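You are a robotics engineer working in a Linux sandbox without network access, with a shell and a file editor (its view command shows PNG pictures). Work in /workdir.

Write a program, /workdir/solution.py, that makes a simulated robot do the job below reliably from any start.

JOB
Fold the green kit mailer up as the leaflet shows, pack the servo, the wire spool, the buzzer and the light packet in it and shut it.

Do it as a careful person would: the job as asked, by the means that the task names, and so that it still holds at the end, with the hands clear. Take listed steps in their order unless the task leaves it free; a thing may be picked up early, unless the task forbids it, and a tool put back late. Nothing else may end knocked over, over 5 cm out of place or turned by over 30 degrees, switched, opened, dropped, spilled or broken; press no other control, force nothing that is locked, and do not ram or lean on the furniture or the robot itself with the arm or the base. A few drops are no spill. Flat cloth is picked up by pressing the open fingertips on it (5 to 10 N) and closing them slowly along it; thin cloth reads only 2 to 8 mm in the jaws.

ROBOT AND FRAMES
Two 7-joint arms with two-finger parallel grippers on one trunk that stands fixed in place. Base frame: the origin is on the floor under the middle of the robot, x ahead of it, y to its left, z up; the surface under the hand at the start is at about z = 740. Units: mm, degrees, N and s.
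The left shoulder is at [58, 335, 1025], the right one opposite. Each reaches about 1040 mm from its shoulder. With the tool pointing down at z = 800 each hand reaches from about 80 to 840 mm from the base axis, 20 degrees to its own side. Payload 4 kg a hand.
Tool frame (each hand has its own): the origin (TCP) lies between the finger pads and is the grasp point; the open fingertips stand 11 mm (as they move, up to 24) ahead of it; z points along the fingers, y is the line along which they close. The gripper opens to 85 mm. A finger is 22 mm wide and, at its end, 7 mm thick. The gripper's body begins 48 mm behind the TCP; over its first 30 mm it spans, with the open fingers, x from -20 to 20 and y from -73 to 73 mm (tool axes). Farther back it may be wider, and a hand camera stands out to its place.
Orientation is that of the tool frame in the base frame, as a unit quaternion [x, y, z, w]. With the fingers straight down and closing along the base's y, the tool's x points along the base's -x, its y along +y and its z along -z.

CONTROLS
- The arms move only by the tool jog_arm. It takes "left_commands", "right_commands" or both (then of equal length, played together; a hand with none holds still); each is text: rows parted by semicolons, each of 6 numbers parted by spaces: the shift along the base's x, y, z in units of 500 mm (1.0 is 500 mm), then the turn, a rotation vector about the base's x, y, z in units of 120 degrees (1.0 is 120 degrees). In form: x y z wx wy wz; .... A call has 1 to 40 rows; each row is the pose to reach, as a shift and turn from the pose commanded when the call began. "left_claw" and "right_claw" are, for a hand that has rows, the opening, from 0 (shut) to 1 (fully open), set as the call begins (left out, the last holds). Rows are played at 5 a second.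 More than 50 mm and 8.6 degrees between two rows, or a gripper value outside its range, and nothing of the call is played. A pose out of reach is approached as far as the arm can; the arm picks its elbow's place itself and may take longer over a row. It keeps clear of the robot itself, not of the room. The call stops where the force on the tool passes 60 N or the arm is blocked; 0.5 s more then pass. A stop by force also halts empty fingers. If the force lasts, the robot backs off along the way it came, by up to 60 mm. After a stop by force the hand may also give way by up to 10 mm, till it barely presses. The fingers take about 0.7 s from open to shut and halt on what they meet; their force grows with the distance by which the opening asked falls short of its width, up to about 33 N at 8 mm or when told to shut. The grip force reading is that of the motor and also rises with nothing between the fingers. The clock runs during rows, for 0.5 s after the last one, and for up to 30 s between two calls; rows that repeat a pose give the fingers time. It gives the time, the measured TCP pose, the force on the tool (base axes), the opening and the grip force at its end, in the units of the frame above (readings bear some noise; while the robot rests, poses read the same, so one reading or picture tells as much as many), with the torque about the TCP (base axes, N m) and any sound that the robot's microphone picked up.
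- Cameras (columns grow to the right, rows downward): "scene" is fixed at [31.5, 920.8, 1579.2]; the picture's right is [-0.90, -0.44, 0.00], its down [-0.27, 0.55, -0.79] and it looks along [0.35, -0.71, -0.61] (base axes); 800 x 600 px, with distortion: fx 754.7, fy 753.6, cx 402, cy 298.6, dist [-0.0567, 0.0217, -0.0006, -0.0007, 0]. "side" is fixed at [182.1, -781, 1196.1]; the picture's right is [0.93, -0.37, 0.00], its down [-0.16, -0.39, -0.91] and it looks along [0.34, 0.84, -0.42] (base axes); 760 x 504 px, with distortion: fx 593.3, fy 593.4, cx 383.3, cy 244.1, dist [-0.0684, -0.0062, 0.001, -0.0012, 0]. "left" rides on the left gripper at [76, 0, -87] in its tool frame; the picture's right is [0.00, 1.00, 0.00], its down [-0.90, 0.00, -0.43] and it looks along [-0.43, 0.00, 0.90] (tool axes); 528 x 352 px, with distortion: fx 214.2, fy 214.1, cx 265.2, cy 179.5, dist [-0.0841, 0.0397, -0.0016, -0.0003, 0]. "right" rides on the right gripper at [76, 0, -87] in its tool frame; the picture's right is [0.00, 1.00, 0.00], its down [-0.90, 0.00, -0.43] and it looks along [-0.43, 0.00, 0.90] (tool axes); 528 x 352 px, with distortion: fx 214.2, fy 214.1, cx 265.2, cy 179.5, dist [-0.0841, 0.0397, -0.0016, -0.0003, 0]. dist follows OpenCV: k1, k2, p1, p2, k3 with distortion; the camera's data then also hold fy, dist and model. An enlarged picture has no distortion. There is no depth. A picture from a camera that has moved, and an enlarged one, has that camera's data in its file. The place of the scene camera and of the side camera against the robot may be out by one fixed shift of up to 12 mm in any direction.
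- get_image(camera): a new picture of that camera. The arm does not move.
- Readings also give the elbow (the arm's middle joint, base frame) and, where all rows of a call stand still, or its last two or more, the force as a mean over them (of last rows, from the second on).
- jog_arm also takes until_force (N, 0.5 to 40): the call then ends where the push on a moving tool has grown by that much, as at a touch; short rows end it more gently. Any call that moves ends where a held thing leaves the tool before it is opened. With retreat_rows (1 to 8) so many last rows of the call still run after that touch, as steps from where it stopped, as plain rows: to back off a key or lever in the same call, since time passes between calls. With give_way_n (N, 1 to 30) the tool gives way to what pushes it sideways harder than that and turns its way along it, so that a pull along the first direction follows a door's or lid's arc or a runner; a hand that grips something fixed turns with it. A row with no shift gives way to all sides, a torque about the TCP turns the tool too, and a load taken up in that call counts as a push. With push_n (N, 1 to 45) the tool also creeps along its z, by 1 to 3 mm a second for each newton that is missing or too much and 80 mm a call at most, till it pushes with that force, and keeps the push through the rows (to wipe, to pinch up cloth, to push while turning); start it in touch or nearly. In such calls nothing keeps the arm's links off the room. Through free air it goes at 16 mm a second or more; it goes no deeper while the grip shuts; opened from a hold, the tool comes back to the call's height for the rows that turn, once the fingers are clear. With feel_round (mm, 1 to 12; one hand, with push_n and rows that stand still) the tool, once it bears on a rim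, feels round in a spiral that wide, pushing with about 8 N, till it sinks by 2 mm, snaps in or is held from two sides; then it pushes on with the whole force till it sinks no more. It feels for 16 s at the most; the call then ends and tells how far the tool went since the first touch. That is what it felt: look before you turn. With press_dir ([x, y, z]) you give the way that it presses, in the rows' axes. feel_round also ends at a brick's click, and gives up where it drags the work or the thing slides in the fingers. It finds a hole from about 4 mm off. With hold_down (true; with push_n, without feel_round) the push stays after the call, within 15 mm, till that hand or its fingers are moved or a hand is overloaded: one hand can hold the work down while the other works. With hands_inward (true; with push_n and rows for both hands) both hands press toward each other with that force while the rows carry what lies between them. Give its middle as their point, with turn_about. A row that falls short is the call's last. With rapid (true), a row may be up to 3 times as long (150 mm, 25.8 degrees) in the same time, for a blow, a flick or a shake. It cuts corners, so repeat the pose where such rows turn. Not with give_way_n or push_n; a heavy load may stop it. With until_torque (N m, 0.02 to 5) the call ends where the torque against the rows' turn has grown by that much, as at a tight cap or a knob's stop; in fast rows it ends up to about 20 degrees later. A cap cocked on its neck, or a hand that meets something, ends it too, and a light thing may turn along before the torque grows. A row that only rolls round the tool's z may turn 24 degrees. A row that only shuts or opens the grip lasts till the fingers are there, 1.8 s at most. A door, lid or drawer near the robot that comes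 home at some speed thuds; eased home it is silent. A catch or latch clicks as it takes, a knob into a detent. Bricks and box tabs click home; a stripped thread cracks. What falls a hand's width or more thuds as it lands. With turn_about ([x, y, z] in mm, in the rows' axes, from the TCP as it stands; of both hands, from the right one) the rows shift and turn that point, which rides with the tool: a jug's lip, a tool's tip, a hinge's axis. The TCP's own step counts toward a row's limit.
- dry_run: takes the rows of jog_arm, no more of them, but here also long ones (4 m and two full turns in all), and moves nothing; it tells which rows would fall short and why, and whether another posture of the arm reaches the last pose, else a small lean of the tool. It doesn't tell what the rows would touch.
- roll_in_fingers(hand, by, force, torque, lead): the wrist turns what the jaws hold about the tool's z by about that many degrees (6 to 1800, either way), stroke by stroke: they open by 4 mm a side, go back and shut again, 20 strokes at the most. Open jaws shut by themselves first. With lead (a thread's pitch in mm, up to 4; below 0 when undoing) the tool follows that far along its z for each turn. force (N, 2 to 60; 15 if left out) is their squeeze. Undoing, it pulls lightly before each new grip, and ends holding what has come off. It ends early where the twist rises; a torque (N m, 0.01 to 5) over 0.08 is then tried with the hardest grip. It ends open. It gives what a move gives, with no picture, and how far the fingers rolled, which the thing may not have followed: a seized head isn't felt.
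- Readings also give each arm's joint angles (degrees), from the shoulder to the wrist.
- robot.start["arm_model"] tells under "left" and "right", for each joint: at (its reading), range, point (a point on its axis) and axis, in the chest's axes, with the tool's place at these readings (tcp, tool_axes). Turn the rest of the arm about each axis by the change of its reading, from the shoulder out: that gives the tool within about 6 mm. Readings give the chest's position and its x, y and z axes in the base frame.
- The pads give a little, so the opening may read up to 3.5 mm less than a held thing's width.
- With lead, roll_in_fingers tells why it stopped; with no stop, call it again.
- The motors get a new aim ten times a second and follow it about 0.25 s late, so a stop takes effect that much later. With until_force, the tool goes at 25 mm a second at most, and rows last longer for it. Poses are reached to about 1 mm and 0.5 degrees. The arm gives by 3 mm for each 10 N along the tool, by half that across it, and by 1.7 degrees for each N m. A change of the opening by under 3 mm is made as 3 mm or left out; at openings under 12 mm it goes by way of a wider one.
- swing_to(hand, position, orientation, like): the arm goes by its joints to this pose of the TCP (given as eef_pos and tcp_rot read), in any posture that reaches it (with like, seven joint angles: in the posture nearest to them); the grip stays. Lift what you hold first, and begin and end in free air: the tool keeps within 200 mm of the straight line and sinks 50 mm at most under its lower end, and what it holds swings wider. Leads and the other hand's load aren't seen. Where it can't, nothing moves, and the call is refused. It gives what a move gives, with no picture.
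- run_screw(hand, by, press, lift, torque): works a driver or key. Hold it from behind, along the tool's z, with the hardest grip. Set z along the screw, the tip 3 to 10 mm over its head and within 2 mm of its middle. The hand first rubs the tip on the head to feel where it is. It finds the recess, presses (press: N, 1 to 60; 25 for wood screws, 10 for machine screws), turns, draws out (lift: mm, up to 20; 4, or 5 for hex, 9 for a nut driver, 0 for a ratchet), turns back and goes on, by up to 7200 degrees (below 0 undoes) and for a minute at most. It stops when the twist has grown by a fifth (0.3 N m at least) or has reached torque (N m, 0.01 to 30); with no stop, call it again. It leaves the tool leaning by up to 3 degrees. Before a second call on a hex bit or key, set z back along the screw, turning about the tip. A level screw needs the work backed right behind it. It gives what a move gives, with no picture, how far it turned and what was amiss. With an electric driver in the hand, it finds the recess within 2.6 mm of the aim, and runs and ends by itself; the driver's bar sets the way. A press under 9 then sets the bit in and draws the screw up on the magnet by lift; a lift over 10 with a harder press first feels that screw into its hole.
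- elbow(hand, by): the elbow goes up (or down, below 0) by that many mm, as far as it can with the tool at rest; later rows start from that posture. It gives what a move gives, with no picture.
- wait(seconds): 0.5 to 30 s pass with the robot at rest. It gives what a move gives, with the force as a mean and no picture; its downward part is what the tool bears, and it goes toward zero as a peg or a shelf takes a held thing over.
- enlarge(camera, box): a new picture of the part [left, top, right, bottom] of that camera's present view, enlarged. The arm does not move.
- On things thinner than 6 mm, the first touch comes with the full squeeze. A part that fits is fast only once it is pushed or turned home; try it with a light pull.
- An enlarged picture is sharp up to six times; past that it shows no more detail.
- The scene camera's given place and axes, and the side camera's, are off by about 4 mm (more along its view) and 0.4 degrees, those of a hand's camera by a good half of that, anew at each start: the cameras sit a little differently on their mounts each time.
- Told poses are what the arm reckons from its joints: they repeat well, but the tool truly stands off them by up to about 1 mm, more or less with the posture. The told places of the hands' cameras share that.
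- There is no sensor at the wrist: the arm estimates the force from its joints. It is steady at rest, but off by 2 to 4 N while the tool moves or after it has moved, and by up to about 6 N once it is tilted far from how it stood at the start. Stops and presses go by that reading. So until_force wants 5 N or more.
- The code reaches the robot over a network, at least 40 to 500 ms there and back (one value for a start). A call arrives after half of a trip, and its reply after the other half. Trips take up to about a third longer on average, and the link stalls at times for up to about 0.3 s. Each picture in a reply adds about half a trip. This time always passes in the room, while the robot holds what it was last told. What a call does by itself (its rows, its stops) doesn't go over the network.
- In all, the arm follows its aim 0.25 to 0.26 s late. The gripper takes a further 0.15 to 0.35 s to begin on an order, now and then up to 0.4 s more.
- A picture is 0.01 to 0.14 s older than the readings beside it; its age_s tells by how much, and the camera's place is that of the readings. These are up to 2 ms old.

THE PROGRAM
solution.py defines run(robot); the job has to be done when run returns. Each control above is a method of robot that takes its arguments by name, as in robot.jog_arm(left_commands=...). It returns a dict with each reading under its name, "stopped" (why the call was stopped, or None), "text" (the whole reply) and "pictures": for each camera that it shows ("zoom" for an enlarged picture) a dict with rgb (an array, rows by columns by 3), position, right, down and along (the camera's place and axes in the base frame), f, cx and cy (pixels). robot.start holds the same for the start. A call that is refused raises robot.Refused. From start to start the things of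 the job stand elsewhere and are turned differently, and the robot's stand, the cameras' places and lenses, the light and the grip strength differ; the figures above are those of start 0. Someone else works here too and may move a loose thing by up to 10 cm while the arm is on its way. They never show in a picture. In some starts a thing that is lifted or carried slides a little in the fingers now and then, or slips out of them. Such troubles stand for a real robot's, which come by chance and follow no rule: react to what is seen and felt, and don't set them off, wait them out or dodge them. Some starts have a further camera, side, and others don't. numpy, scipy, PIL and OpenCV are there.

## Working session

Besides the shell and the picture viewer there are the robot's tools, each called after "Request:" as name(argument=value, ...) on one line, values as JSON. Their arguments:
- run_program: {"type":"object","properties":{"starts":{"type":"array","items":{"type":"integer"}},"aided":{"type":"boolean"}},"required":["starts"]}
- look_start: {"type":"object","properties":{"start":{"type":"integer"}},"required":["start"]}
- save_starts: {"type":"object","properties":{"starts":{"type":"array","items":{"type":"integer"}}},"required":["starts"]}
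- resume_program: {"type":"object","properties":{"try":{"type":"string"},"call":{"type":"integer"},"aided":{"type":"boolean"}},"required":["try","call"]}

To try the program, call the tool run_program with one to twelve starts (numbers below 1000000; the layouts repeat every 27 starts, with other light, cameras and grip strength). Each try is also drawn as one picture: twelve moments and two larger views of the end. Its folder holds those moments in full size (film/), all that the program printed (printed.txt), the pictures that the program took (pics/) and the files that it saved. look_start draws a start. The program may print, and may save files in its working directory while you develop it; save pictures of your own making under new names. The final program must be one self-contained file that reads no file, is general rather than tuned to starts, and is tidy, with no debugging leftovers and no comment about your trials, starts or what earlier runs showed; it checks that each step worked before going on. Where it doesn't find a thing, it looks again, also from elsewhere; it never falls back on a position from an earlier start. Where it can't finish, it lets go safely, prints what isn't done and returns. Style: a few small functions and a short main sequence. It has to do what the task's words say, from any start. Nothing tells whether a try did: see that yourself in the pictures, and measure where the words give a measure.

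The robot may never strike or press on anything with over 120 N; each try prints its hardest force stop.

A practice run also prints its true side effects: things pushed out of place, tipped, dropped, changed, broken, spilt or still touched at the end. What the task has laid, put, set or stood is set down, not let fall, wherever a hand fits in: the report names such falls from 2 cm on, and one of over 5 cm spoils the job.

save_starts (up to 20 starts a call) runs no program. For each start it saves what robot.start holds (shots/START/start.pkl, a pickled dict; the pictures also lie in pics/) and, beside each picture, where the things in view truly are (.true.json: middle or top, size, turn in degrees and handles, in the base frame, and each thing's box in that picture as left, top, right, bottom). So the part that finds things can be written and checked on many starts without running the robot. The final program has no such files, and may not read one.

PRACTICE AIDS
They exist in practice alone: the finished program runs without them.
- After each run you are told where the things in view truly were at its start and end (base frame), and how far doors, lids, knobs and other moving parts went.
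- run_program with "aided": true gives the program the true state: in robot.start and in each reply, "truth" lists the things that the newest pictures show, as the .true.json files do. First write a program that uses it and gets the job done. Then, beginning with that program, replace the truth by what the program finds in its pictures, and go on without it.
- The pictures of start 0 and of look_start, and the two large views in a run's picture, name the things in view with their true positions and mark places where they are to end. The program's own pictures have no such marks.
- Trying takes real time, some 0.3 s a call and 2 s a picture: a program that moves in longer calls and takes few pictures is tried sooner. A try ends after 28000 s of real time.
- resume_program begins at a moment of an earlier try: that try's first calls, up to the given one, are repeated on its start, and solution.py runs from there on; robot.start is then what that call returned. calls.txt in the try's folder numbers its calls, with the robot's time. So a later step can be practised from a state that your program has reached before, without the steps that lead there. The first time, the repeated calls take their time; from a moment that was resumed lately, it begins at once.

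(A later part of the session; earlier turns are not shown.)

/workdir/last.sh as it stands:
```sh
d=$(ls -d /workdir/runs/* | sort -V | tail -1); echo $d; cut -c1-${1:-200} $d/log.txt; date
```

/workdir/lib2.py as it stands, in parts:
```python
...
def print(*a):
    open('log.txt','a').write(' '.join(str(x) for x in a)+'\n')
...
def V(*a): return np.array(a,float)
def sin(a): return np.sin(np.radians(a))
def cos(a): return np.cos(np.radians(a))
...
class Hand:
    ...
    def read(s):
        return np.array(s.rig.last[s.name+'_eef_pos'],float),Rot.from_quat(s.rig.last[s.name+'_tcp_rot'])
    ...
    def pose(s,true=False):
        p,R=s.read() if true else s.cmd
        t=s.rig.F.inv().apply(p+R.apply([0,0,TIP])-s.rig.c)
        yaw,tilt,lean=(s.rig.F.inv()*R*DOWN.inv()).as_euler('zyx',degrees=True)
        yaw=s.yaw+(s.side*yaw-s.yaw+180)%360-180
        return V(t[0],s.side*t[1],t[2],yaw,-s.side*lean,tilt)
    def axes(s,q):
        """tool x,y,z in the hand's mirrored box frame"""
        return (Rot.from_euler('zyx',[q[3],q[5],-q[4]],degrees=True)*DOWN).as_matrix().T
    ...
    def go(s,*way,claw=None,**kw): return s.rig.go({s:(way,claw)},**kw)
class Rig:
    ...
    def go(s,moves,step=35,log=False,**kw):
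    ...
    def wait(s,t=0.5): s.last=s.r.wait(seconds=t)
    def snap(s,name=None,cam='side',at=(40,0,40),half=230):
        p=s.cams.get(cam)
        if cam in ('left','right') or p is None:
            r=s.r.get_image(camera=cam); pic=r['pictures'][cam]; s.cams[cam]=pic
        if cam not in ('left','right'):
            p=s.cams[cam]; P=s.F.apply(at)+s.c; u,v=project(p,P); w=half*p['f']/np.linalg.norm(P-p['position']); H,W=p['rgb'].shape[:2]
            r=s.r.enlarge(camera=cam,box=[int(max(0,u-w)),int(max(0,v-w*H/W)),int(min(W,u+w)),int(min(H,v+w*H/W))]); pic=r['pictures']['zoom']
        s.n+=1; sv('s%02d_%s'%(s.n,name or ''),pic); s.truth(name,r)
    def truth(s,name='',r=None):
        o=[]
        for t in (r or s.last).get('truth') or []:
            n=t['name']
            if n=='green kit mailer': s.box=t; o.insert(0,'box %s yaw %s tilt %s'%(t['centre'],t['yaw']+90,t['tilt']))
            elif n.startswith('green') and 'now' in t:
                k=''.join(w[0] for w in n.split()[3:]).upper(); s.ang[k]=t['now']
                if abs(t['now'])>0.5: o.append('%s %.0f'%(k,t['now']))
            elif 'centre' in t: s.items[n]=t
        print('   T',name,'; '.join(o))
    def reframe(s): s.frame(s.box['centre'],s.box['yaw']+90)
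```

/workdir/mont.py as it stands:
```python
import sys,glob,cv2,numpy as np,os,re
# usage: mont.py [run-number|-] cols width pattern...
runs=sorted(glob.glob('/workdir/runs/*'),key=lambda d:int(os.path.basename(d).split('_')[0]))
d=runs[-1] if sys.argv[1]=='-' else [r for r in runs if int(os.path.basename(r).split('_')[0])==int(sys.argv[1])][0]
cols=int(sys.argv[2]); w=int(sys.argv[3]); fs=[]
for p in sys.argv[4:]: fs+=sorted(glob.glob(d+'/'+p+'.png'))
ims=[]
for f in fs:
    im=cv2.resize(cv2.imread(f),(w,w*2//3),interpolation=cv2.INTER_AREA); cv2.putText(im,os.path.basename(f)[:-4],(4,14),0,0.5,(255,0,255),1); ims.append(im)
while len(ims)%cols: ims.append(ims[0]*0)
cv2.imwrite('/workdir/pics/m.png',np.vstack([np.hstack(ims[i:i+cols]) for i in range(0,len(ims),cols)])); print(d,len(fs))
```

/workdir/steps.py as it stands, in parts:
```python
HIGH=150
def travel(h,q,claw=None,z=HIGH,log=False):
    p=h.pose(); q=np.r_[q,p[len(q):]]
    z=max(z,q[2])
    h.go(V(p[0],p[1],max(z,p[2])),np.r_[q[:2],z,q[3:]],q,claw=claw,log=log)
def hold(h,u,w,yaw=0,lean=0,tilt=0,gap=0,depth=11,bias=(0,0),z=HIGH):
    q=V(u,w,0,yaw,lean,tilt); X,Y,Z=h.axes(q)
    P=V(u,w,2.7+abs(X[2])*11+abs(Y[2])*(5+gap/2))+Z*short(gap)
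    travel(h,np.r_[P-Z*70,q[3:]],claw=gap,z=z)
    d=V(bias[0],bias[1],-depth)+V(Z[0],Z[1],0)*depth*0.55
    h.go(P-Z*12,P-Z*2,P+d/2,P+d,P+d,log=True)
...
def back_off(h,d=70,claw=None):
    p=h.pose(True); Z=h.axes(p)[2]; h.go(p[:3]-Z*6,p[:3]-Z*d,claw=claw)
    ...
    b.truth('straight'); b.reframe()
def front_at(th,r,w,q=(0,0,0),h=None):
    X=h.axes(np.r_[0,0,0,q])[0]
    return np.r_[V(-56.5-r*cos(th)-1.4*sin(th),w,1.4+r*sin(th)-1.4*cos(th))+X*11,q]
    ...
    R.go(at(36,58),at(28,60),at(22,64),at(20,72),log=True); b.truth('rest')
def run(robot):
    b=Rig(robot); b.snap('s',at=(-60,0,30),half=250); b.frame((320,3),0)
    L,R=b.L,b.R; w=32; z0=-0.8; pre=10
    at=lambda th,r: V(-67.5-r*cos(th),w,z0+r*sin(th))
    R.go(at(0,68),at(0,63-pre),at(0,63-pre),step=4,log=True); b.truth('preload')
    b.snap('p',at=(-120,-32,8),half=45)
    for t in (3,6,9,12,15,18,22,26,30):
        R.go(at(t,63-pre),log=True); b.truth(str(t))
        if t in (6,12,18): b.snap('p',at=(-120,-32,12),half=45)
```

```bash
cd /workdir; ./last.sh; python3 mont.py - 2 560 's0[2-5]*'
```

```text
/workdir/runs/017_start24
   T s box [320.0, 3.0, 741.0] yaw 0.0 tilt 0; RWT 1
20 r -129.5 31.2 -0.3 -1 -0 1 F[-19  -1   7] g0 j[ 42  39 -32 127  48  26  67]
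   T preload box [321.0, 3.0, 741.0] yaw 0.0 tilt 0; RWT 1
   T p box [321.0, 3.0, 741.0] yaw 0.0 tilt 0; RWT 1
21 r -127.4 31.7 -0.2 -0 -0 1 F[-14  -2  -2] g0 j[ 42  39 -32 127  48  26  67]
   T 3 box [323.0, 2.0, 741.0] yaw 0.0 tilt 0; RWT 1
22 r -127.0 32.0 1.2 -0 -0 1 F[-14  -2  -4] g0 j[ 42  39 -33 127  48  27  68]
   T 6 box [323.0, 2.0, 741.0] yaw 0.0 tilt 0; FW 1; RWT 1
   T p box [323.0, 2.0, 741.0] yaw 0.0 tilt 0; FW 1; RWT 1
23 r -126.9 32.0 4.6 -0 -0 1 F[-15  -3  -4] g0 j[ 41  39 -34 127  47  28  68]
   T 9 box [323.0, 2.0, 741.0] yaw 0.0 tilt 0; FW 4; RWT 1
24 r -126.2 31.9 7.0 -0 -0 1 F[-14  -1  -2] g0 j[ 40  39 -34 127  46  28  69]
   T 12 box [323.0, 2.0, 741.0] yaw 0.0 tilt 0; FW 6; RWT 1
   T p box [323.0, 2.0, 741.0] yaw 0.0 tilt 0; FW 6; RWT 1
26 r -125.8 32.1 9.7 -0 -0 1 F[-12  -2  -3] g0 j[ 40  38 -35 127  46  28  70]
   T 15 box [324.0, 2.0, 741.0] yaw 0.0 tilt 0; FW 9; RWT 1
26 r -125.1 31.9 11.8 -0 -0 1 F[-14  -2  -2] g0 j[ 40  38 -35 126  46  29  70]
   T 18 box [324.0, 2.0, 741.0] yaw 0.0 tilt 0; FW 11; RWT 1
   T p box [324.0, 2.0, 741.0] yaw 0.0 tilt 0; FW 11; RWT 1
28 r -123.0 32.0 15.4 -0 -0 1 F[-13  -1  -2] g0 j[ 39  38 -36 126  45  30  71]
   T 22 box [325.0, 2.0, 741.0] yaw 0.0 tilt 0; FW 14; RWT 1
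29 r -114.1 30.8 21.1 0 -0 -0 F[-2 -3  0] g0 j[ 38  37 -36 126  45  31  72]
   T 26 box [325.0, 2.0, 741.0] yaw 0.0 tilt 0; RWT 1
30 r -112.5 30.7 24.6 -0 -0 -0 F[-2 -2 -1] g0 j[ 37  37 -37 126  44  31  72]
   T 30 box [325.0, 2.0, 741.0] yaw 0.0 tilt 0; RWT 1
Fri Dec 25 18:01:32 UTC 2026
/workdir/runs/017_start24 4
```

View /workdir/pics/m.png

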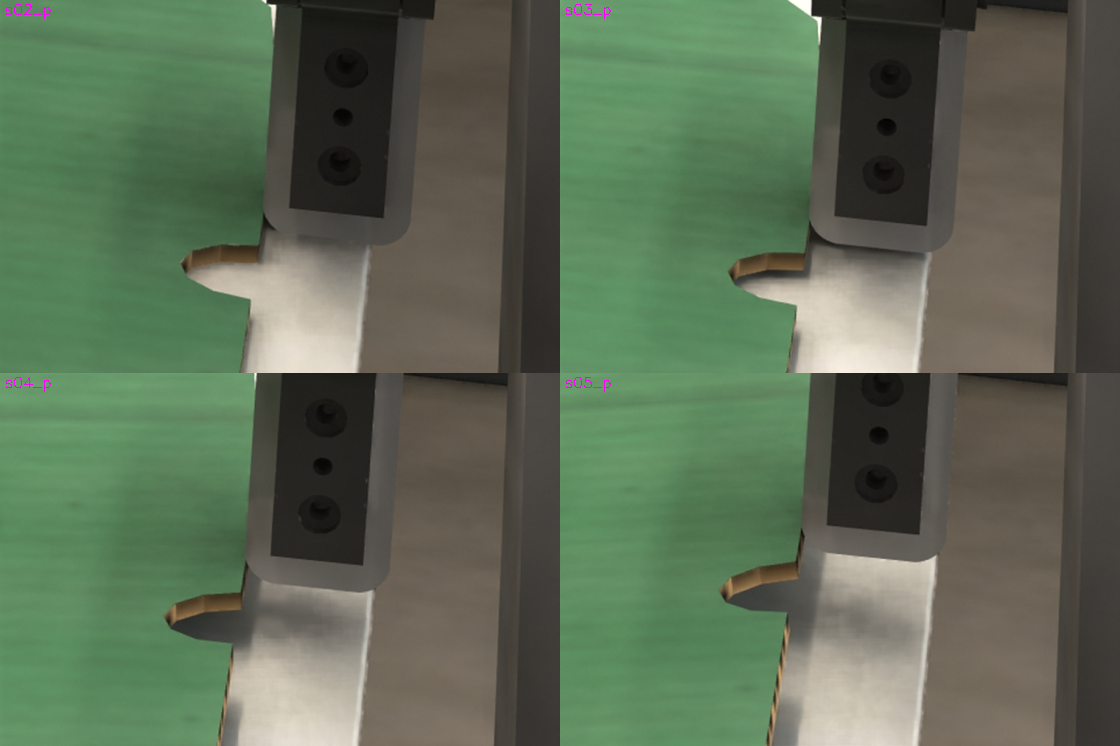

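```bash
cd /workdir; sed -i "s/o.append('%s %.0f'%(k,t\['now'\]))/o.append('%s %.1f'%(k,t['now']))/; s/if abs(t\['now'\])>0.5/if abs(t['now'])>1/" lib2.py; python3 - <<'E'
s=open('steps.py').read()
s=s[:s.index('def run(robot)')]+'''def run(robot):
    b=Rig(robot); b.snap('s',at=(-60,0,30),half=250); b.reframe()
    L,R=b.L,b.R; w=32
    q=V(0,0,0,90,0,-2.5); X,Y,Z=R.axes(q); Y=Y*np.sign(Y[0]); off=Y*42.5+Z*13
    print(X,Y,Z)
    travel(R,np.r_[V(-126,w,50)+off,q[3:]],claw=85)
    hold(L,12,-w,yaw=180,tilt=22,bias=(-3,0)); b.truth(); b.reframe()
    R.go(*[V(-126,w,z)+off for z in (12,4,-2,-2)],log=True)
    z0=(R.pose(True)[:3]-off)[2]-0.3; print('z0',z0)
    at=lambda th,r: V(-56.5-r*cos(th),w,z0+r*sin(th))+off
    R.go(at(0,68),at(0,56),at(0,56),step=4,log=True); b.truth('preload')
    for t in (8,14,18,22,26,30,35,40,46):
        R.go(at(t,56),log=True); b.truth('%d z %.1f'%(t,np.degrees(np.arcsin(((R.pose(True)[:3]-off)[2]-z0)/63.5))))
    b.snap('p',at=(-100,-32,30),half=100)
    R.go(at(36,58),at(28,60),at(22,64),at(20,72),log=True); b.truth('rest')
'''
open('steps.py','w').write(s)
E
cat lib2.py steps.py > solution.py
```

```text
(no output)
```

Request:
resume_program(try="016_start24", call=5, aided=true)

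```text
start 24: the program ran to its end; ended at 35 s after 18 calls; force stops 0; side effects: kit mailer is still touched; picture: runs/018_start24/film.png
truly, at the start (base frame, mm): green kit mailer middle [317.0, 10.0, 741.0], turned -89.0 degrees; servo middle [415.0, 286.0, 749.0], turned 97.0 degrees; green kit mailer inside top [321.0, 11.0, 743.0], turned -89.0 degrees; wire spool middle [531.0, 265.0, 750.0], turned -140.0 degrees; buzzer middle [606.0, -196.0, 748.0], turned 93.0 degrees; light packet middle [487.0, -267.0, 749.0], turned 116.0 degrees; green kit mailer right lid wing middle [493.0, -97.0, 741.0], turned to 0.0 degrees (shut 90.0, open 0.0); green kit mailer left lid wing middle [490.0, 123.0, 741.0], turned to 0.0 degrees (shut 90.0, open 0.0); green kit mailer right back ear middle [405.0, -108.0, 741.0], turned to 0.0 degrees (shut 90.0, open 0.0); green kit mailer left back ear middle [402.0, 132.0, 741.0], turned to 0.0 degrees (shut 90.0, open 0.0); green kit mailer right inner wall middle [319.0, -189.0, 741.0], turned to 0.0 degrees (shut 90.0, open 0.0); green kit mailer right wall top middle [319.0, -154.0, 741.0], turned to 0.0 degrees (shut 90.0, open 0.0); green kit mailer left inner wall middle [314.0, 210.0, 741.0], turned to 0.0 degrees (shut 90.0, open 0.0); green kit mailer right outer wall middle [318.0, -120.0, 741.0], turned to -0.0 degrees (shut 90.0, open 0.0); green kit mailer left wall top middle [314.0, 175.0, 741.0], turned to 0.0 degrees (shut 90.0, open 0.0); green kit mailer lid middle [491.0, 13.0, 741.0], turned to -0.0 degrees (shut 90.0, open 0.0)
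truly, at the end (base frame, mm): green kit mailer middle [322.0, 2.0, 741.0], turned -90.0 degrees; servo middle [415.0, 286.0, 749.0], turned 97.0 degrees; green kit mailer inside top [326.0, 2.0, 743.0], turned -90.0 degrees; wire spool middle [531.0, 265.0, 750.0], turned -140.0 degrees; buzzer middle [606.0, -196.0, 748.0], turned 93.0 degrees; light packet middle [487.0, -267.0, 749.0], turned 116.0 degrees; green kit mailer front wall middle [235.0, 1.0, 747.0], turned to 10.5 degrees (shut 90.0, open 0.0); green kit mailer back wall middle [410.0, 3.0, 741.0], turned to 0.0 degrees (shut 90.0, open 0.0); green kit mailer right front ear middle [237.0, -119.0, 747.0], turned to 0.0 degrees (shut 90.0, open 0.0); green kit mailer right outer wall middle [323.0, -128.0, 742.0], turned to 0.2 degrees (shut 90.0, open 0.0); green kit mailer right back ear middle [410.0, -117.0, 742.0], turned to 0.1 degrees (shut 90.0, open 0.0); green kit mailer right wall top middle [323.0, -163.0, 742.0], turned to 0.7 degrees (shut 90.0, open 0.0); green kit mailer left front ear middle [235.0, 121.0, 747.0], turned to 0.0 degrees (shut 90.0, open 0.0); green kit mailer lid middle [497.0, 3.0, 742.0], turned to -0.0 degrees (shut 90.0, open 0.0); green kit mailer left outer wall middle [321.0, 132.0, 742.0], turned to 0.2 degrees (shut 90.0, open 0.0); green kit mailer left back ear middle [408.0, 123.0, 742.0], turned to 0.0 degrees (shut 90.0, open 0.0)
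truly, parts that move: green kit mailer right lid wing turns from 90 (shut) to 0 (open) degrees: 0 at the start, 0 to 0 on the way, 0 at the end; green kit mailer left lid wing turns from 90 (shut) to 0 (open) degrees: 0 at the start, 0 to 0 on the way, 0 at the end; green kit mailer right back ear turns from 90 (shut) to 0 (open) degrees: 0 at the start, 0 to 0.1 on the way, 0.1 at the end; green kit mailer left back ear turns from 90 (shut) to 0 (open) degrees: 0 at the start, 0 to 0 on the way, 0 at the end; green kit mailer right inner wall turns from 90 (shut) to 0 (open) degrees: 0 at the start, 0 to 0 on the way, -0 at the end; green kit mailer right wall top turns from 90 (shut) to 0 (open) degrees: 0 at the start, 0 to 0.7 on the way, 0.7 at the end; green kit mailer left inner wall turns from 90 (shut) to 0 (open) degrees: 0 at the start, 0 to 0 on the way, -0 at the end; green kit mailer right outer wall turns from 90 (shut) to 0 (open) degrees: -0 at the start, -0.1 to 0.2 on the way, 0.2 at the end
```

```bash
cd /workdir; ./last.sh
```

```text
/workdir/runs/018_start24
   T s box [320.0, 3.0, 742.0] yaw 0.0 tilt 0
[-0. -1. -0.] [ 0.99904822 -0.          0.04361939] [ 0.04361939  0.         -0.99904822]
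21 l 11.8 -31.3 5.9 180 -0 21 F[ 2  5 20] g0 j[ 41  51  -2  88 -15  58 -33]
   T  box [320.0, 3.0, 741.0] yaw 0.0 tilt 0
23 r -83.6 31.3 -11.6 90 0 -2 F[-1 -2  4] g85 j[ 50  38 -14 126  35  19  -5]
z0 -0.7481024757473531
25 r -75.2 31.1 -11.6 90 0 -2 F[-11  -2   2] g86 j[ 48  38 -16 125  35  20  -3]
   T preload box [320.0, 3.0, 741.0] yaw 0.0 tilt 0
26 r -74.2 32.3 -5.3 90 0 -2 F[-8 -2 -2] g86 j[ 48  37 -16 125  34  21  -3]
   T 8 z 6.0 box [321.0, 2.0, 741.0] yaw 0.0 tilt 0; FW 5.8
26 r -73.4 31.8 0.7 90 0 -2 F[-9 -1 -2] g86 j[ 47  37 -17 125  34  22  -2]
   T 14 z 11.4 box [321.0, 2.0, 741.0] yaw 0.0 tilt 0; FW 11.2
27 r -72.2 32.4 3.8 90 0 -2 F[-12  -1  -2] g86 j[ 46  36 -18 125  33  23  -2]
   T 18 z 14.3 box [321.0, 2.0, 741.0] yaw 0.0 tilt 0; FW 14.5
28 r -71.2 32.1 7.4 90 0 -2 F[-11  -1  -2] g86 j[ 45  36 -19 124  33  24  -1]
   T 22 z 17.7 box [321.0, 2.0, 741.0] yaw 0.0 tilt 0; FW 17.7
29 r -69.6 32.4 11.9 90 0 -2 F[-10  -2  -2] g86 j[ 45  35 -20 124  32  24   0]
   T 26 z 22.0 box [321.0, 2.0, 741.0] yaw 0.0 tilt 0; FW 21.5
30 r -68.1 32.5 14.9 90 0 -2 F[-10  -1  -2] g86 j[ 44  35 -20 124  32  25   0]
   T 30 z 25.0 box [321.0, 2.0, 741.0] yaw 0.0 tilt 0; FW 24.4
31 r -65.6 32.1 19.1 90 0 -2 F[-12  -1  -1] g86 j[ 43  35 -21 123  31  26   2]
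   T 35 z 29.2 box [321.0, 2.0, 741.0] yaw 0.0 tilt 0; FW 28.9
32 r -63.4 32.3 22.6 90 0 -2 F[-14   0   0] g86 j[ 42  34 -22 123  31  27   2]
   T 40 z 32.9 box [321.0, 2.0, 741.0] yaw 0.0 tilt 0; FW 32.6
33 r -58.3 32.6 24.3 90 0 -2 F[-11  -2  -8] g84 j[ 42  34 -21 123  31  27   2]
   T 46 z 34.8 box [322.0, 2.0, 741.0] yaw 0.0 tilt 0; FW 10.5
   T p box [322.0, 2.0, 741.0] yaw 0.0 tilt 0; FW 10.5
35 r -81.0 31.7 12.4 90 0 -3 F[ 2 -2  0] g85 j[ 47  34 -18 126  33  23  -3]
   T rest box [322.0, 2.0, 741.0] yaw 0.0 tilt 0; FW 10.5
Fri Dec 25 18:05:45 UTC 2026
```

```bash
cd /workdir; python3 - <<'E'
s=open('steps.py').read()
s=s[:s.index('def front_at')]+'''def pry(h,hinge,out,length,top,pre,yaw,rest,shrink=0):
    """lift a flat panel by its edge with the pad of one open finger"""
    hinge=V(*hinge,0); out=V(*out,0); up=V(0,0,1)
    q=V(0,0,0,yaw,-2.5*out[1],2.5*out[0]); Z=h.axes(q)[2]
    off=Z*13-(out*cos(2.5)-up*sin(2.5))*42.5
    at=lambda th,r,z=0: hinge+(out*cos(th)+up*sin(th))*r+off+up*z
    travel(h,np.r_[at(0,length+7,30),q[3:]],claw=85)
    h.go(*[at(0,length+7,z) for z in (12,4,-2,-2)],log=True)
    z0=h.pose(True)[2]-off[2]-0.3
    h.go(at(0,length+5,z0),at(0,length-pre,z0),at(0,length-pre,z0),step=4,log=True); h.rig.truth('preload')
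    arc=[at(t,length-pre-shrink*min(1,3*t/top),z0) for t in np.linspace(0,top,7)[1:]]
    h.go(*arc,log=True); h.rig.truth('lifted')
    h.go(at((top+rest)/2,length-pre-shrink,z0),at(rest+2,length-pre/2-shrink,z0),at(rest,length+7,z0),log=True); h.rig.truth('rest')
def front(b):
    L,R=b.L,b.R; w=25
    R.go(V(-80,150,HIGH))
    hold(L,14,15,yaw=180,tilt=25,gap=85,depth=13,bias=(-2,0)); b.truth(); b.reframe()
    pry(R,(-56.5,w),(-1,0),63.5,34,7.5,90,13)
    b.reframe()
    R.go(R.pose()[:3]+[0,0,30]); R.go(V(-142,w,45,0,0,-8),claw=0)
    def at(th):
        if th<=90: return V(-56.5-(63.5-3)*cos(th)-12.4,w,max(3,63.5*sin(th)-12))
        return V(-56.5-51*cos(th)-1.4*sin(th)-11,w,51*sin(th)-1.4*cos(th))
    R.go(V(-140,w,3),*[at(t) for t in (13,20,28,36,45,55,65,77,90)],step=10,log=True); b.truth('90')
    R.go(*[at(t) for t in (100,110,120,130,137,140,140)],log=True); b.truth('135'); b.snap('f',at=(-20,0,60),half=220)
    b.wait(25)
    R.go(*[at(t) for t in (125,110,95,80,68)],V(-110,w,50),V(-110,w,HIGH)); b.truth('front done')
    back_off(L,120); b.truth(); b.reframe()
def back(b):
    L,R=b.L,b.R; w=20
    R.go(V(-60,200,HIGH),V(200,200,HIGH))
    hold(L,-5,15,yaw=0,tilt=-8,gap=85,depth=13,bias=(2,0)); b.truth(); b.reframe()
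    b.snap('b',at=(120,0,60),half=260)
    pry(R,(56.5,w),(1,0),228.5,24,4,90,9,shrink=2)
    b.snap('b',at=(120,0,60),half=260)
def run(robot):
    b=Rig(robot); b.snap('s',at=(-60,0,30),half=250); b.reframe()
    front(b); back(b)
'''
open('steps.py','w').write(s)
E
cat lib2.py steps.py > solution.py
```

```text
(no output)
```

Request:
resume_program(try="016_start24", call=5, aided=true)

```text
start 24: the program ran to its end; ended at 98 s after 28 calls; force stops 0; side effects: kit mailer is still touched; picture: runs/019_start24/film.png
truly, at the start (base frame, mm): green kit mailer middle [317.0, 10.0, 741.0], turned -89.0 degrees; servo middle [415.0, 286.0, 749.0], turned 97.0 degrees; green kit mailer inside top [321.0, 11.0, 743.0], turned -89.0 degrees; wire spool middle [531.0, 265.0, 750.0], turned -140.0 degrees; buzzer middle [606.0, -196.0, 748.0], turned 93.0 degrees; light packet middle [487.0, -267.0, 749.0], turned 116.0 degrees; green kit mailer right lid wing middle [493.0, -97.0, 741.0], turned to 0.0 degrees (shut 90.0, open 0.0); green kit mailer left lid wing middle [490.0, 123.0, 741.0], turned to 0.0 degrees (shut 90.0, open 0.0); green kit mailer right back ear middle [405.0, -108.0, 741.0], turned to 0.0 degrees (shut 90.0, open 0.0); green kit mailer left back ear middle [402.0, 132.0, 741.0], turned to 0.0 degrees (shut 90.0, open 0.0); green kit mailer right inner wall middle [319.0, -189.0, 741.0], turned to 0.0 degrees (shut 90.0, open 0.0); green kit mailer right wall top middle [319.0, -154.0, 741.0], turned to 0.0 degrees (shut 90.0, open 0.0); green kit mailer left inner wall middle [314.0, 210.0, 741.0], turned to 0.0 degrees (shut 90.0, open 0.0); green kit mailer right outer wall middle [318.0, -120.0,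 741.0], turned to -0.0 degrees (shut 90.0, open 0.0); green kit mailer left wall top middle [314.0, 175.0, 741.0], turned to 0.0 degrees (shut 90.0, open 0.0); green kit mailer lid middle [491.0, 13.0, 741.0], turned to -0.0 degrees (shut 90.0, open 0.0)
truly, at the end (base frame, mm): green kit mailer middle [321.0, 2.0, 741.0], turned -90.0 degrees; servo middle [415.0, 286.0, 749.0], turned 97.0 degrees; green kit mailer inside top [325.0, 2.0, 743.0], turned -90.0 degrees; wire spool middle [531.0, 265.0, 750.0], turned -140.0 degrees; buzzer middle [606.0, -196.0, 748.0], turned 93.0 degrees; light packet middle [487.0, -267.0, 749.0], turned 116.0 degrees; green kit mailer tuck flap middle [578.0, 4.0, 742.0], turned to 0.9 degrees (shut 90.0, open 0.0); green kit mailer front wall middle [260.0, 2.0, 772.0], turned to 81.6 degrees (shut 90.0, open 0.0); green kit mailer lid middle [495.0, 3.0, 742.0], turned to -0.2 degrees (shut 90.0, open 0.0); green kit mailer back wall middle [409.0, 3.0, 742.0], turned to 0.1 degrees (shut 90.0, open 0.0); green kit mailer left outer wall middle [320.0, 132.0, 742.0], turned to 0.0 degrees (shut 90.0, open 0.0); green kit mailer left front ear middle [259.0, 122.0, 771.0], turned to -0.9 degrees (shut 90.0, open 0.0); green kit mailer right lid wing middle [496.0, -107.0, 742.0], turned to 0.1 degrees (shut 90.0, open 0.0); green kit mailer left back ear middle [407.0, 122.0, 742.0], turned to 0.0 degrees (shut 90.0, open 0.0); green kit mailer right outer wall middle [322.0, -128.0, 741.0], turned to 0.0 degrees (shut 90.0, open 0.0); green kit mailer right front ear middle [260.0, -118.0, 771.0], turned to -0.9 degrees (shut 90.0, open 0.0)
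truly, parts that move: green kit mailer right lid wing turns from 90 (shut) to 0 (open) degrees: 0 at the start, 0 to 0.1 on the way, 0.1 at the end; green kit mailer left lid wing turns from 90 (shut) to 0 (open) degrees: 0 at the start, 0 to 0 on the way, 0 at the end; green kit mailer right back ear turns from 90 (shut) to 0 (open) degrees: 0 at the start, 0 to 0 on the way, 0 at the end; green kit mailer left back ear turns from 90 (shut) to 0 (open) degrees: 0 at the start, 0 to 0 on the way, 0 at the end; green kit mailer right inner wall turns from 90 (shut) to 0 (open) degrees: 0 at the start, 0 to 0 on the way, -0 at the end; green kit mailer right wall top turns from 90 (shut) to 0 (open) degrees: 0 at the start, 0 to 0.7 on the way, 0.7 at the end; green kit mailer left inner wall turns from 90 (shut) to 0 (open) degrees: 0 at the start, 0 to 0 on the way, -0 at the end; green kit mailer right outer wall turns from 90 (shut) to 0 (open) degrees: -0 at the start, -0.1 to -0 on the way, 0 at the end
```

```bash
cd /workdir; ./last.sh 150; python3 mont.py - 3 420 's0[2-5]*'
```

```text
/workdir/runs/019_start24
   T s box [320.0, 3.0, 742.0] yaw 0.0 tilt 0
18 l 9.2 14.7 -5.7 180 -0 24 F[ 3  4 26] g86 j[ 36  51  -2  93 -15  57 -27]
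   T  box [320.0, 3.0, 741.0] yaw 0.0 tilt 0
25 r -84.7 24.4 -11.6 90 0 -2 F[0 0 5] g85 j[ 50  38 -16 125  36  20  -7]
27 r -75.5 24.3 -11.8 90 0 -2 F[-11  -2   2] g86 j[ 48  39 -17 124  36  21  -5]
   T preload box [320.0, 3.0, 741.0] yaw 0.0 tilt 0
29 r -66.3 25.5 18.6 90 0 -2 F[-14  -2   0] g86 j[ 43  35 -22 122  32  27   0]
   T lifted box [321.0, 2.0, 741.0] yaw 1.0 tilt 0; FW 28.9
30 r -81.5 24.6 3.6 90 0 -3 F[-1 -1 -1] g85 j[ 48  36 -18 125  35  23  -6]
   T rest box [321.0, 2.0, 741.0] yaw 1.0 tilt 0; FW 10.5
39 r -71.3 24.6 51.7 -0 0 -7 F[-5 -2 -1] g0 j[ 32  35 -44 124  53  39  66]
   T 90 box [321.0, 2.0, 741.0] yaw 1.0 tilt 0; FW 87.2
41 r -30.6 24.5 36.2 -0 0 -7 F[-4  0  6] g0 j[ 29  38 -41 121  56  38  70]
   T 135 box [321.0, 2.0, 741.0] yaw 1.0 tilt 0; FW 136.7; RFE -3.6; LFE -3.6
   T f box [321.0, 2.0, 741.0] yaw 1.0 tilt 0; FW 136.9; RFE -4.1; LFE -4.1
   T front done box [321.0, 2.0, 741.0] yaw 1.0 tilt 0; FW 81.7
   T  box [321.0, 2.0, 742.0] yaw 1.0 tilt 0; FW 81.7
85 l -3.0 14.6 -9.9 -0 -0 -8 F[-7  6 28] g86 j[ 40  42 -22 119  51  27  76]
   T  box [321.0, 2.0, 741.0] yaw 1.0 tilt 0; FW 81.6
   T b box [321.0, 2.0, 741.0] yaw 1.0 tilt 0; FW 81.6
92 r 248.7 19.1 -11.4 90 1 2 F[-1 -2  3] g85 j[ 20  61 -23  68  22  58  46]
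94 r 242.7 19.5 -10.0 90 1 2 F[ 7 -4 -1] g85 j[ 20  60 -23  70  22  56  46]
   T preload box [321.0, 2.0, 741.0] yaw 0.0 tilt 0; FW 81.6
   SHORT right [ 3.4 -0.1  2.1  0.2  0.6 -0.6]
96 r 220.1 19.9 80.9 90 1 2 F[ 6 -3  1] g85 j[ 20  50 -25  71  19  64  45]
   T lifted box [321.0, 2.0, 741.0] yaw 0.0 tilt 0; TF 6.1; FW 81.6; L 14.5; BW 12.0
98 r 245.7 19.0 24.9 90 1 3 F[-2 -2 -1] g85 j[ 20  58 -23  67  20  61  47]
   T rest box [321.0, 2.0, 741.0] yaw 0.0 tilt 0; FW 81.6
   T b box [321.0, 2.0, 741.0] yaw 0.0 tilt 0; FW 81.6
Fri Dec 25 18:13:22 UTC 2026
/workdir/runs/019_start24 3
```

View /workdir/pics/m.png

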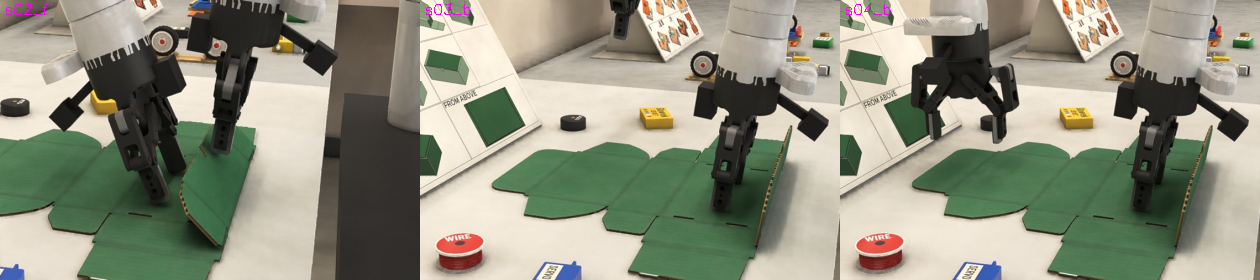

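```bash
cd /workdir; cat runs/019*/calls.txt | tr '\n' ';'; python3 - <<'E'
s=open('steps.py').read()
s=s[:s.index('def back(b)')]+'''def back(b):
    L,R=b.L,b.R; fw=b.ang['FW']
    pinch=lambda r,a,up=0: V(-56.5-r*cos(a),45,1.4+r*sin(a)+up,90,0,a-90)
    travel(R,V(181,175,40,0,50,0),claw=0)
    travel(L,pinch(100,fw),claw=40)
    L.go(pinch(30,fw)); L.go(pinch(30,fw),claw=0,log=True)
    L.go(pinch(30,fw,10),pinch(30,fw-9,22),log=True); b.truth('lifted')
    R.go(V(181,160,9),V(181,118,9),log=True)
    b.snap('in',at=(100,0,40),half=260)
    L.go(pinch(30,fw-4,0),pinch(30,fw-2,0)); L.go(pinch(30,fw-2),claw=40); L.go(pinch(110,fw-2)); b.truth('down')
    hold(L,-8,12,yaw=0,tilt=-12,gap=85,depth=13,z=125); b.truth(); b.reframe()
    at=lambda th: V(56.5+125*cos(th),np.interp(th,(4,25),(118,105)),125*sin(th),0,np.interp(th,(4,15,35),(50,58,75)),0)
    R.go(*[at(t) for t in range(10,50,8)],log=True); b.truth('42'); b.snap('a',at=(100,0,80),half=260)
    R.go(*[at(t) for t in (50,60,70,80,90,95)],log=True); b.truth('95'); b.snap('a',at=(50,0,100),half=260)
    R.go(*[at(t) for t in (80,65,50,40,32)],log=True); b.truth('rest')
    back_off(L,130)
    hold(L,0,203,yaw=90,lean=22,gap=60,depth=11); b.truth(); b.reframe()
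    R.go(*[at(t) for t in list(range(40,140,10))+[139,139]],log=True); b.truth('135'); b.snap('a',at=(0,0,80),half=260)
    b.wait(25)
    R.go(*[at(t) for t in (125,110,95,80,70,62)]); R.go(at(62)+[0,70,20,0,0,0]); b.truth('back done'); b.snap('a',at=(0,0,80),half=260)
def run(robot):
    b=Rig(robot); b.L.yaw=180; b.snap('s',at=(-60,0,30),half=250); b.reframe()
    back(b)
'''
open('steps.py','w').write(s)
E
cat lib2.py steps.py > solution.py
```

```text
1 0.2 s enlarge;2 3.2 s jog_arm;3 4.6 s jog_arm;4 5.7 s jog_arm;5 7.5 s jog_arm;6 7.7 s get_image;7 8.1 s enlarge;8 9.6 s jog_arm;9 16.4 s jog_arm;10 18.3 s jog_arm;11 23.5 s jog_arm;12 25.0 s jog_arm;13 26.9 s jog_arm;14 28.9 s jog_arm;15 30.2 s jog_arm;16 31.2 s jog_arm;17 34.5 s jog_arm;18 39.1 s jog_arm;19 41.2 s jog_arm;20 41.5 s enlarge;21 67.4 s wait;22 69.9 s jog_arm;23 71.7 s jog_arm;24 75.9 s jog_arm;25 83.1 s jog_arm;26 85.0 s jog_arm;27 85.2 s enlarge;28 90.9 s jog_arm;29 92.5 s jog_arm;30 94.2 s jog_arm;31 96.2 s jog_arm;32 97.5 s jog_arm;33 97.8 s enlarge;
```

```bash
cd /workdir; sed -i 's/travel(R,V(181,175,40,0,50,0),claw=0)/R.go(V(-80,200,HIGH)); travel(R,V(181,175,40,0,45,0),claw=0)/; s/(4,15,35),(50,58,75)/(4,15,35),(45,56,75)/' steps.py; cat lib2.py steps.py > solution.py
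```

```text
(no output)
```

Request:
resume_program(try="019_start24", call=23, aided=true)

```text
start 24: the program ran to its end; ended at 150 s after 29 calls; force stops 0; side effects: kit mailer left inner is still touched; picture: runs/020_start24/film.png
truly, at the start (base frame, mm): green kit mailer middle [317.0, 10.0, 741.0], turned -89.0 degrees; servo middle [415.0, 286.0, 749.0], turned 97.0 degrees; green kit mailer inside top [321.0, 11.0, 743.0], turned -89.0 degrees; wire spool middle [531.0, 265.0, 750.0], turned -140.0 degrees; buzzer middle [606.0, -196.0, 748.0], turned 93.0 degrees; light packet middle [487.0, -267.0, 749.0], turned 116.0 degrees; green kit mailer right lid wing middle [493.0, -97.0, 741.0], turned to 0.0 degrees (shut 90.0, open 0.0); green kit mailer left lid wing middle [490.0, 123.0, 741.0], turned to 0.0 degrees (shut 90.0, open 0.0); green kit mailer right back ear middle [405.0, -108.0, 741.0], turned to 0.0 degrees (shut 90.0, open 0.0); green kit mailer left back ear middle [402.0, 132.0, 741.0], turned to 0.0 degrees (shut 90.0, open 0.0); green kit mailer right inner wall middle [319.0, -189.0, 741.0], turned to 0.0 degrees (shut 90.0, open 0.0); green kit mailer right wall top middle [319.0, -154.0, 741.0], turned to 0.0 degrees (shut 90.0, open 0.0); green kit mailer left inner wall middle [314.0, 210.0, 741.0], turned to 0.0 degrees (shut 90.0, open 0.0); green kit mailer right outer wall middle [318.0, -120.0, 741.0], turned to -0.0 degrees (shut 90.0, open 0.0); green kit mailer left wall top middle [314.0, 175.0, 741.0], turned to 0.0 degrees (shut 90.0, open 0.0); green kit mailer lid middle [491.0, 13.0, 741.0], turned to -0.0 degrees (shut 90.0, open 0.0)
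truly, at the end (base frame, mm): green kit mailer middle [321.0, 2.0, 742.0], turned -89.0 degrees; servo middle [415.0, 286.0, 749.0], turned 97.0 degrees; green kit mailer inside top [325.0, 2.0, 743.0], turned -89.0 degrees; wire spool middle [531.0, 265.0, 750.0], turned -140.0 degrees; buzzer middle [606.0, -196.0, 748.0], turned 93.0 degrees; light packet middle [487.0, -267.0, 749.0], turned 116.0 degrees; green kit mailer left inner wall middle [319.0, 201.0, 741.0], turned to 0.1 degrees (shut 90.0, open 0.0); green kit mailer left wall top middle [319.0, 166.0, 741.0], turned to -0.1 degrees (shut 90.0, open 0.0); green kit mailer left outer wall middle [319.0, 132.0, 741.0], turned to -0.0 degrees (shut 90.0, open 0.0); green kit mailer left front ear middle [257.0, 121.0, 771.0], turned to -0.9 degrees (shut 90.0, open 0.0); green kit mailer left back ear middle [406.0, 123.0, 742.0], turned to 0.0 degrees (shut 90.0, open 0.0); green kit mailer right back ear middle [410.0, -117.0, 742.0], turned to 1.3 degrees (shut 90.0, open 0.0); green kit mailer right lid wing middle [498.0, -106.0, 742.0], turned to 1.1 degrees (shut 90.0, open 0.0); green kit mailer right inner wall middle [324.0, -197.0, 743.0], turned to 0.0 degrees (shut 90.0, open 0.0); green kit mailer right wall top middle [324.0, -163.0, 742.0], turned to 0.7 degrees (shut 90.0, open 0.0); green kit mailer right outer wall middle [323.0, -128.0, 742.0], turned to 0.5 degrees (shut 90.0, open 0.0)
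truly, parts that move: green kit mailer right lid wing turns from 90 (shut) to 0 (open) degrees: 0 at the start, -1.6 to 1.2 on the way, 1.1 at the end; green kit mailer left lid wing turns from 90 (shut) to 0 (open) degrees: 0 at the start, 0 to 0 on the way, 0 at the end; green kit mailer right back ear turns from 90 (shut) to 0 (open) degrees: 0 at the start, 0 to 1.3 on the way, 1.3 at the end; green kit mailer left back ear turns from 90 (shut) to 0 (open) degrees: 0 at the start, 0 to 0 on the way, 0 at the end; green kit mailer right inner wall turns from 90 (shut) to 0 (open) degrees: 0 at the start, 0 to 0 on the way, 0 at the end; green kit mailer right wall top turns from 90 (shut) to 0 (open) degrees: 0 at the start, 0 to 0.7 on the way, 0.7 at the end; green kit mailer left inner wall turns from 90 (shut) to 0 (open) degrees: 0 at the start, 0 to 0.1 on the way, 0.1 at the end; green kit mailer right outer wall turns from 90 (shut) to 0 (open) degrees: -0 at the start, -0.1 to 0.7 on the way, 0.5 at the end
```

```bash
cd /workdir; ./last.sh 150; python3 mont.py - 3 420 's0[2-9]*'
```

```text
/workdir/runs/020_start24
   T s box [321.0, 2.0, 742.0] yaw 1.0 tilt 0; FW 81.7
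86 l -60.8 45.0 30.5 90 -0 -8 F[-1  1  0] g3 j[ 56  30  -8 129  32  21  -3]
87 l -65.0 45.1 51.7 90 -0 -17 F[ 0  1 -1] g3 j[ 76  26   5 132  42  21 -21]
   T lifted box [321.0, 3.0, 760.0] yaw 1.0 tilt 4; FW 68.8
89 r 181.6 118.7 9.2 -0 45 -0 F[-2 -4 -1] g0 j[-39  77 -65 105  38  30 153]
   T in box [321.0, 4.0, 758.0] yaw 1.0 tilt 4; RLW -1.6; FW 68.8
   T down box [322.0, 2.0, 742.0] yaw 1.0 tilt 0; RLW 1.2; RBE 1.3; FW 79.6
100 l -5.3 11.0 -9.1 -0 -0 -12 F[-4  4 31] g86 j[ 48  40 -17 121  58  25  65]
   T  box [322.0, 2.0, 741.0] yaw 1.0 tilt 0; RLW 1.2; FW 79.6; RBE 1.3
102 r 149.6 104.3 84.0 0 75 -0 F[-1 -3 -3] g0 j[-55 106 -83 106  38  40 165]
   T 42 box [322.0, 2.0, 741.0] yaw 1.0 tilt 0; FW 79.6; RLW 1.2; RBE 1.3
   T a box [322.0, 2.0, 741.0] yaw 1.0 tilt 0; FW 79.6; RLW 1.2; RBE 1.3
104 r 45.8 104.8 125.2 0 75 -0 F[ 0 -4 -3] g0 j[-63 100 -79 126  41  29 158]
   T 95 box [322.0, 2.0, 741.0] yaw 1.0 tilt 0; FW 79.6; RBE 1.3
   T a box [322.0, 2.0, 741.0] yaw 1.0 tilt 0; FW 79.6; RBE 1.3
107 r 162.3 104.2 66.9 -0 72 -0 F[-1 -5 -2] g0 j[-53 105 -82 104  40  41 164]
   T rest box [322.0, 2.0, 741.0] yaw 1.0 tilt 0; FW 79.6; RLW 1.2; RBE 1.3
116 l -0.4 200.5 0.8 90 22 -0 F[-2  6 35] g62 j[-24  42 -34 142 -39   0 126]
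   T  box [321.0, 2.0, 742.0] yaw 1.0 tilt 0; RLW 1.2; RBE 1.3
120 r -37.0 104.7 81.7 0 75 -0 F[ 0 -5 -4] g0 j[-71 103 -66 138  54  22 156]
   T 135 box [321.0, 2.0, 742.0] yaw 1.0 tilt 0; FW 79.6
   T a box [321.0, 2.0, 742.0] yaw 1.0 tilt 0; FW 79.6
   T back done box [321.0, 2.0, 742.0] yaw 1.0 tilt 0; RBE 1.3; RLW 1.1
   T a box [321.0, 2.0, 742.0] yaw 1.0 tilt 0; RBE 1.3; RLW 1.1
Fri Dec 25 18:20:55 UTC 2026
/workdir/runs/020_start24 5
```

View /workdir/pics/m.png

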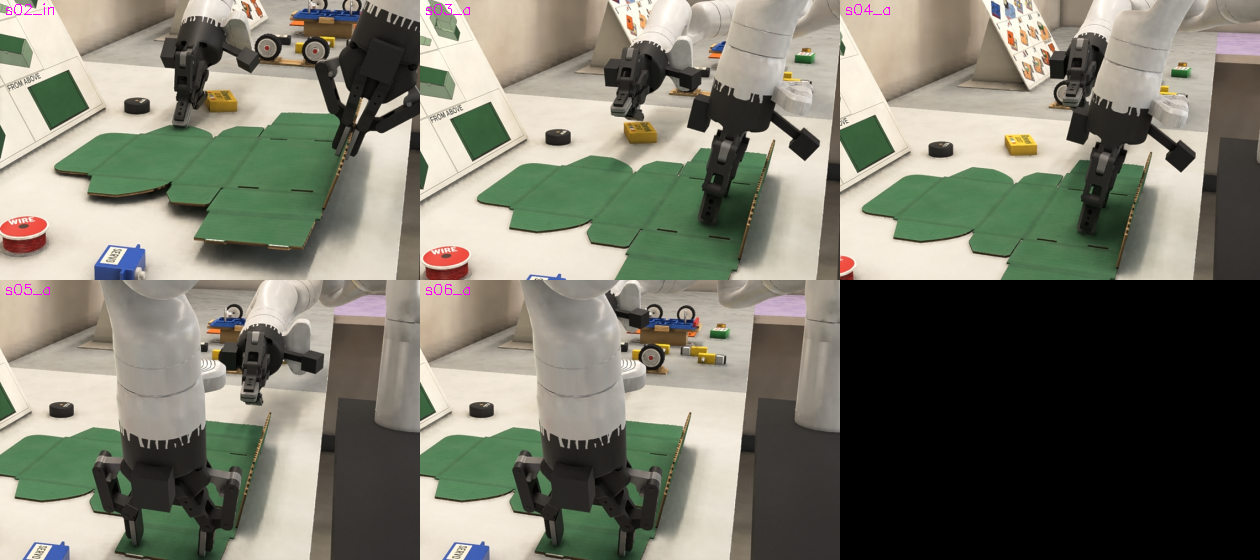

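```bash
cd /workdir; python3 - <<'E'
s=open('steps.py').read()
s=s.replace("    pinch=lambda r,a,up=0: V(-56.5-r*cos(a),45,1.4+r*sin(a)+up,90,0,a-90)\n","""    def pinch(r,a,roll=0):
        w,z=45-170,1.4+r*sin(a)
        return V(-56.5-r*cos(a),170+w*cos(roll)+z*sin(roll),z*cos(roll)-w*sin(roll),90,roll,a-90)
""")
s=s.replace("L.go(pinch(30,fw,10),pinch(30,fw-9,22),log=True)","L.go(pinch(30,fw,3),pinch(30,fw,6),pinch(30,fw,9),log=True)")
s=s.replace("L.go(pinch(30,fw-4,0),pinch(30,fw-2,0)); L.go(pinch(30,fw-2),claw=40); L.go(pinch(110,fw-2))","L.go(pinch(30,fw,6),pinch(30,fw,3),pinch(30,fw,1)); L.go(pinch(30,fw,1),claw=40); L.go(pinch(110,fw))")
s=s.replace("(45,56,75)","(45,54,66)")
s=s.replace("hold(L,-8,12,yaw=0,tilt=-12,gap=85,depth=13,z=125); b.truth(); b.reframe()","hold(L,-8,12,yaw=0,tilt=-12,gap=85,depth=11,z=125); b.truth(); b.reframe()")
s=s.replace("gap=60,depth=11)","gap=60,depth=8)")
open('steps.py','w').write(s)
E
cat lib2.py steps.py > solution.py
```

```text
(no output)
```

Request:
resume_program(try="019_start24", call=23, aided=true)

```text
start 24: the program ran to its end; ended at 152 s after 29 calls; force stops 0; side effects: none; picture: runs/021_start24/film.png
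truly, at the start (base frame, mm): green kit mailer middle [317.0, 10.0, 741.0], turned -89.0 degrees; servo middle [415.0, 286.0, 749.0], turned 97.0 degrees; green kit mailer inside top [321.0, 11.0, 743.0], turned -89.0 degrees; wire spool middle [531.0, 265.0, 750.0], turned -140.0 degrees; buzzer middle [606.0, -196.0, 748.0], turned 93.0 degrees; light packet middle [487.0, -267.0, 749.0], turned 116.0 degrees; green kit mailer right lid wing middle [493.0, -97.0, 741.0], turned to 0.0 degrees (shut 90.0, open 0.0); green kit mailer left lid wing middle [490.0, 123.0, 741.0], turned to 0.0 degrees (shut 90.0, open 0.0); green kit mailer right back ear middle [405.0, -108.0, 741.0], turned to 0.0 degrees (shut 90.0, open 0.0); green kit mailer left back ear middle [402.0, 132.0, 741.0], turned to 0.0 degrees (shut 90.0, open 0.0); green kit mailer right inner wall middle [319.0, -189.0, 741.0], turned to 0.0 degrees (shut 90.0, open 0.0); green kit mailer right wall top middle [319.0, -154.0, 741.0], turned to 0.0 degrees (shut 90.0, open 0.0); green kit mailer left inner wall middle [314.0, 210.0, 741.0], turned to 0.0 degrees (shut 90.0, open 0.0); green kit mailer right outer wall middle [318.0, -120.0, 741.0], turned to -0.0 degrees (shut 90.0, open 0.0); green kit mailer left wall top middle [314.0, 175.0, 741.0], turned to 0.0 degrees (shut 90.0, open 0.0); green kit mailer lid middle [491.0, 13.0, 741.0], turned to -0.0 degrees (shut 90.0, open 0.0)
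truly, at the end (base frame, mm): green kit mailer middle [319.0, 21.0, 742.0], turned -84.0 degrees; servo middle [415.0, 286.0, 749.0], turned 97.0 degrees; green kit mailer inside top [323.0, 21.0, 743.0], turned -84.0 degrees; wire spool middle [531.0, 265.0, 750.0], turned -140.0 degrees; buzzer middle [606.0, -196.0, 748.0], turned 93.0 degrees; light packet middle [487.0, -267.0, 749.0], turned 116.0 degrees; green kit mailer left inner wall middle [298.0, 219.0, 744.0], turned to 1.1 degrees (shut 90.0, open 0.0); green kit mailer left wall top middle [302.0, 185.0, 742.0], turned to 1.1 degrees (shut 90.0, open 0.0); green kit mailer left outer wall middle [306.0, 150.0, 742.0], turned to 0.5 degrees (shut 90.0, open 0.0); green kit mailer left front ear middle [246.0, 134.0, 771.0], turned to -0.9 degrees (shut 90.0, open 0.0); green kit mailer left back ear middle [393.0, 149.0, 742.0], turned to 0.4 degrees (shut 90.0, open 0.0); green kit mailer right back ear middle [418.0, -90.0, 742.0], turned to 0.0 degrees (shut 90.0, open 0.0); green kit mailer right lid wing middle [505.0, -71.0, 742.0], turned to 1.0 degrees (shut 90.0, open 0.0); green kit mailer right inner wall middle [340.0, -177.0, 742.0], turned to -0.1 degrees (shut 90.0, open 0.0); green kit mailer right wall top middle [336.0, -143.0, 742.0], turned to 0.6 degrees (shut 90.0, open 0.0); green kit mailer right outer wall middle [333.0, -109.0, 742.0], turned to 0.0 degrees (shut 90.0, open 0.0)
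truly, parts that move: green kit mailer right lid wing turns from 90 (shut) to 0 (open) degrees: 0 at the start, 0 to 3.7 on the way, 1 at the end; green kit mailer left lid wing turns from 90 (shut) to 0 (open) degrees: 0 at the start, 0 to 0 on the way, 0 at the end; green kit mailer right back ear turns from 90 (shut) to 0 (open) degrees: 0 at the start, 0 to 0 on the way, 0 at the end; green kit mailer left back ear turns from 90 (shut) to 0 (open) degrees: 0 at the start, 0 to 0.4 on the way, 0.4 at the end; green kit mailer right inner wall turns from 90 (shut) to 0 (open) degrees: 0 at the start, -0.1 to 0 on the way, -0.1 at the end; green kit mailer right wall top turns from 90 (shut) to 0 (open) degrees: 0 at the start, 0 to 0.7 on the way, 0.6 at the end; green kit mailer left inner wall turns from 90 (shut) to 0 (open) degrees: 0 at the start, 0 to 2.8 on the way, 1.1 at the end; green kit mailer right outer wall turns from 90 (shut) to 0 (open) degrees: -0 at the start, -0 to -0 on the way, 0 at the end
```

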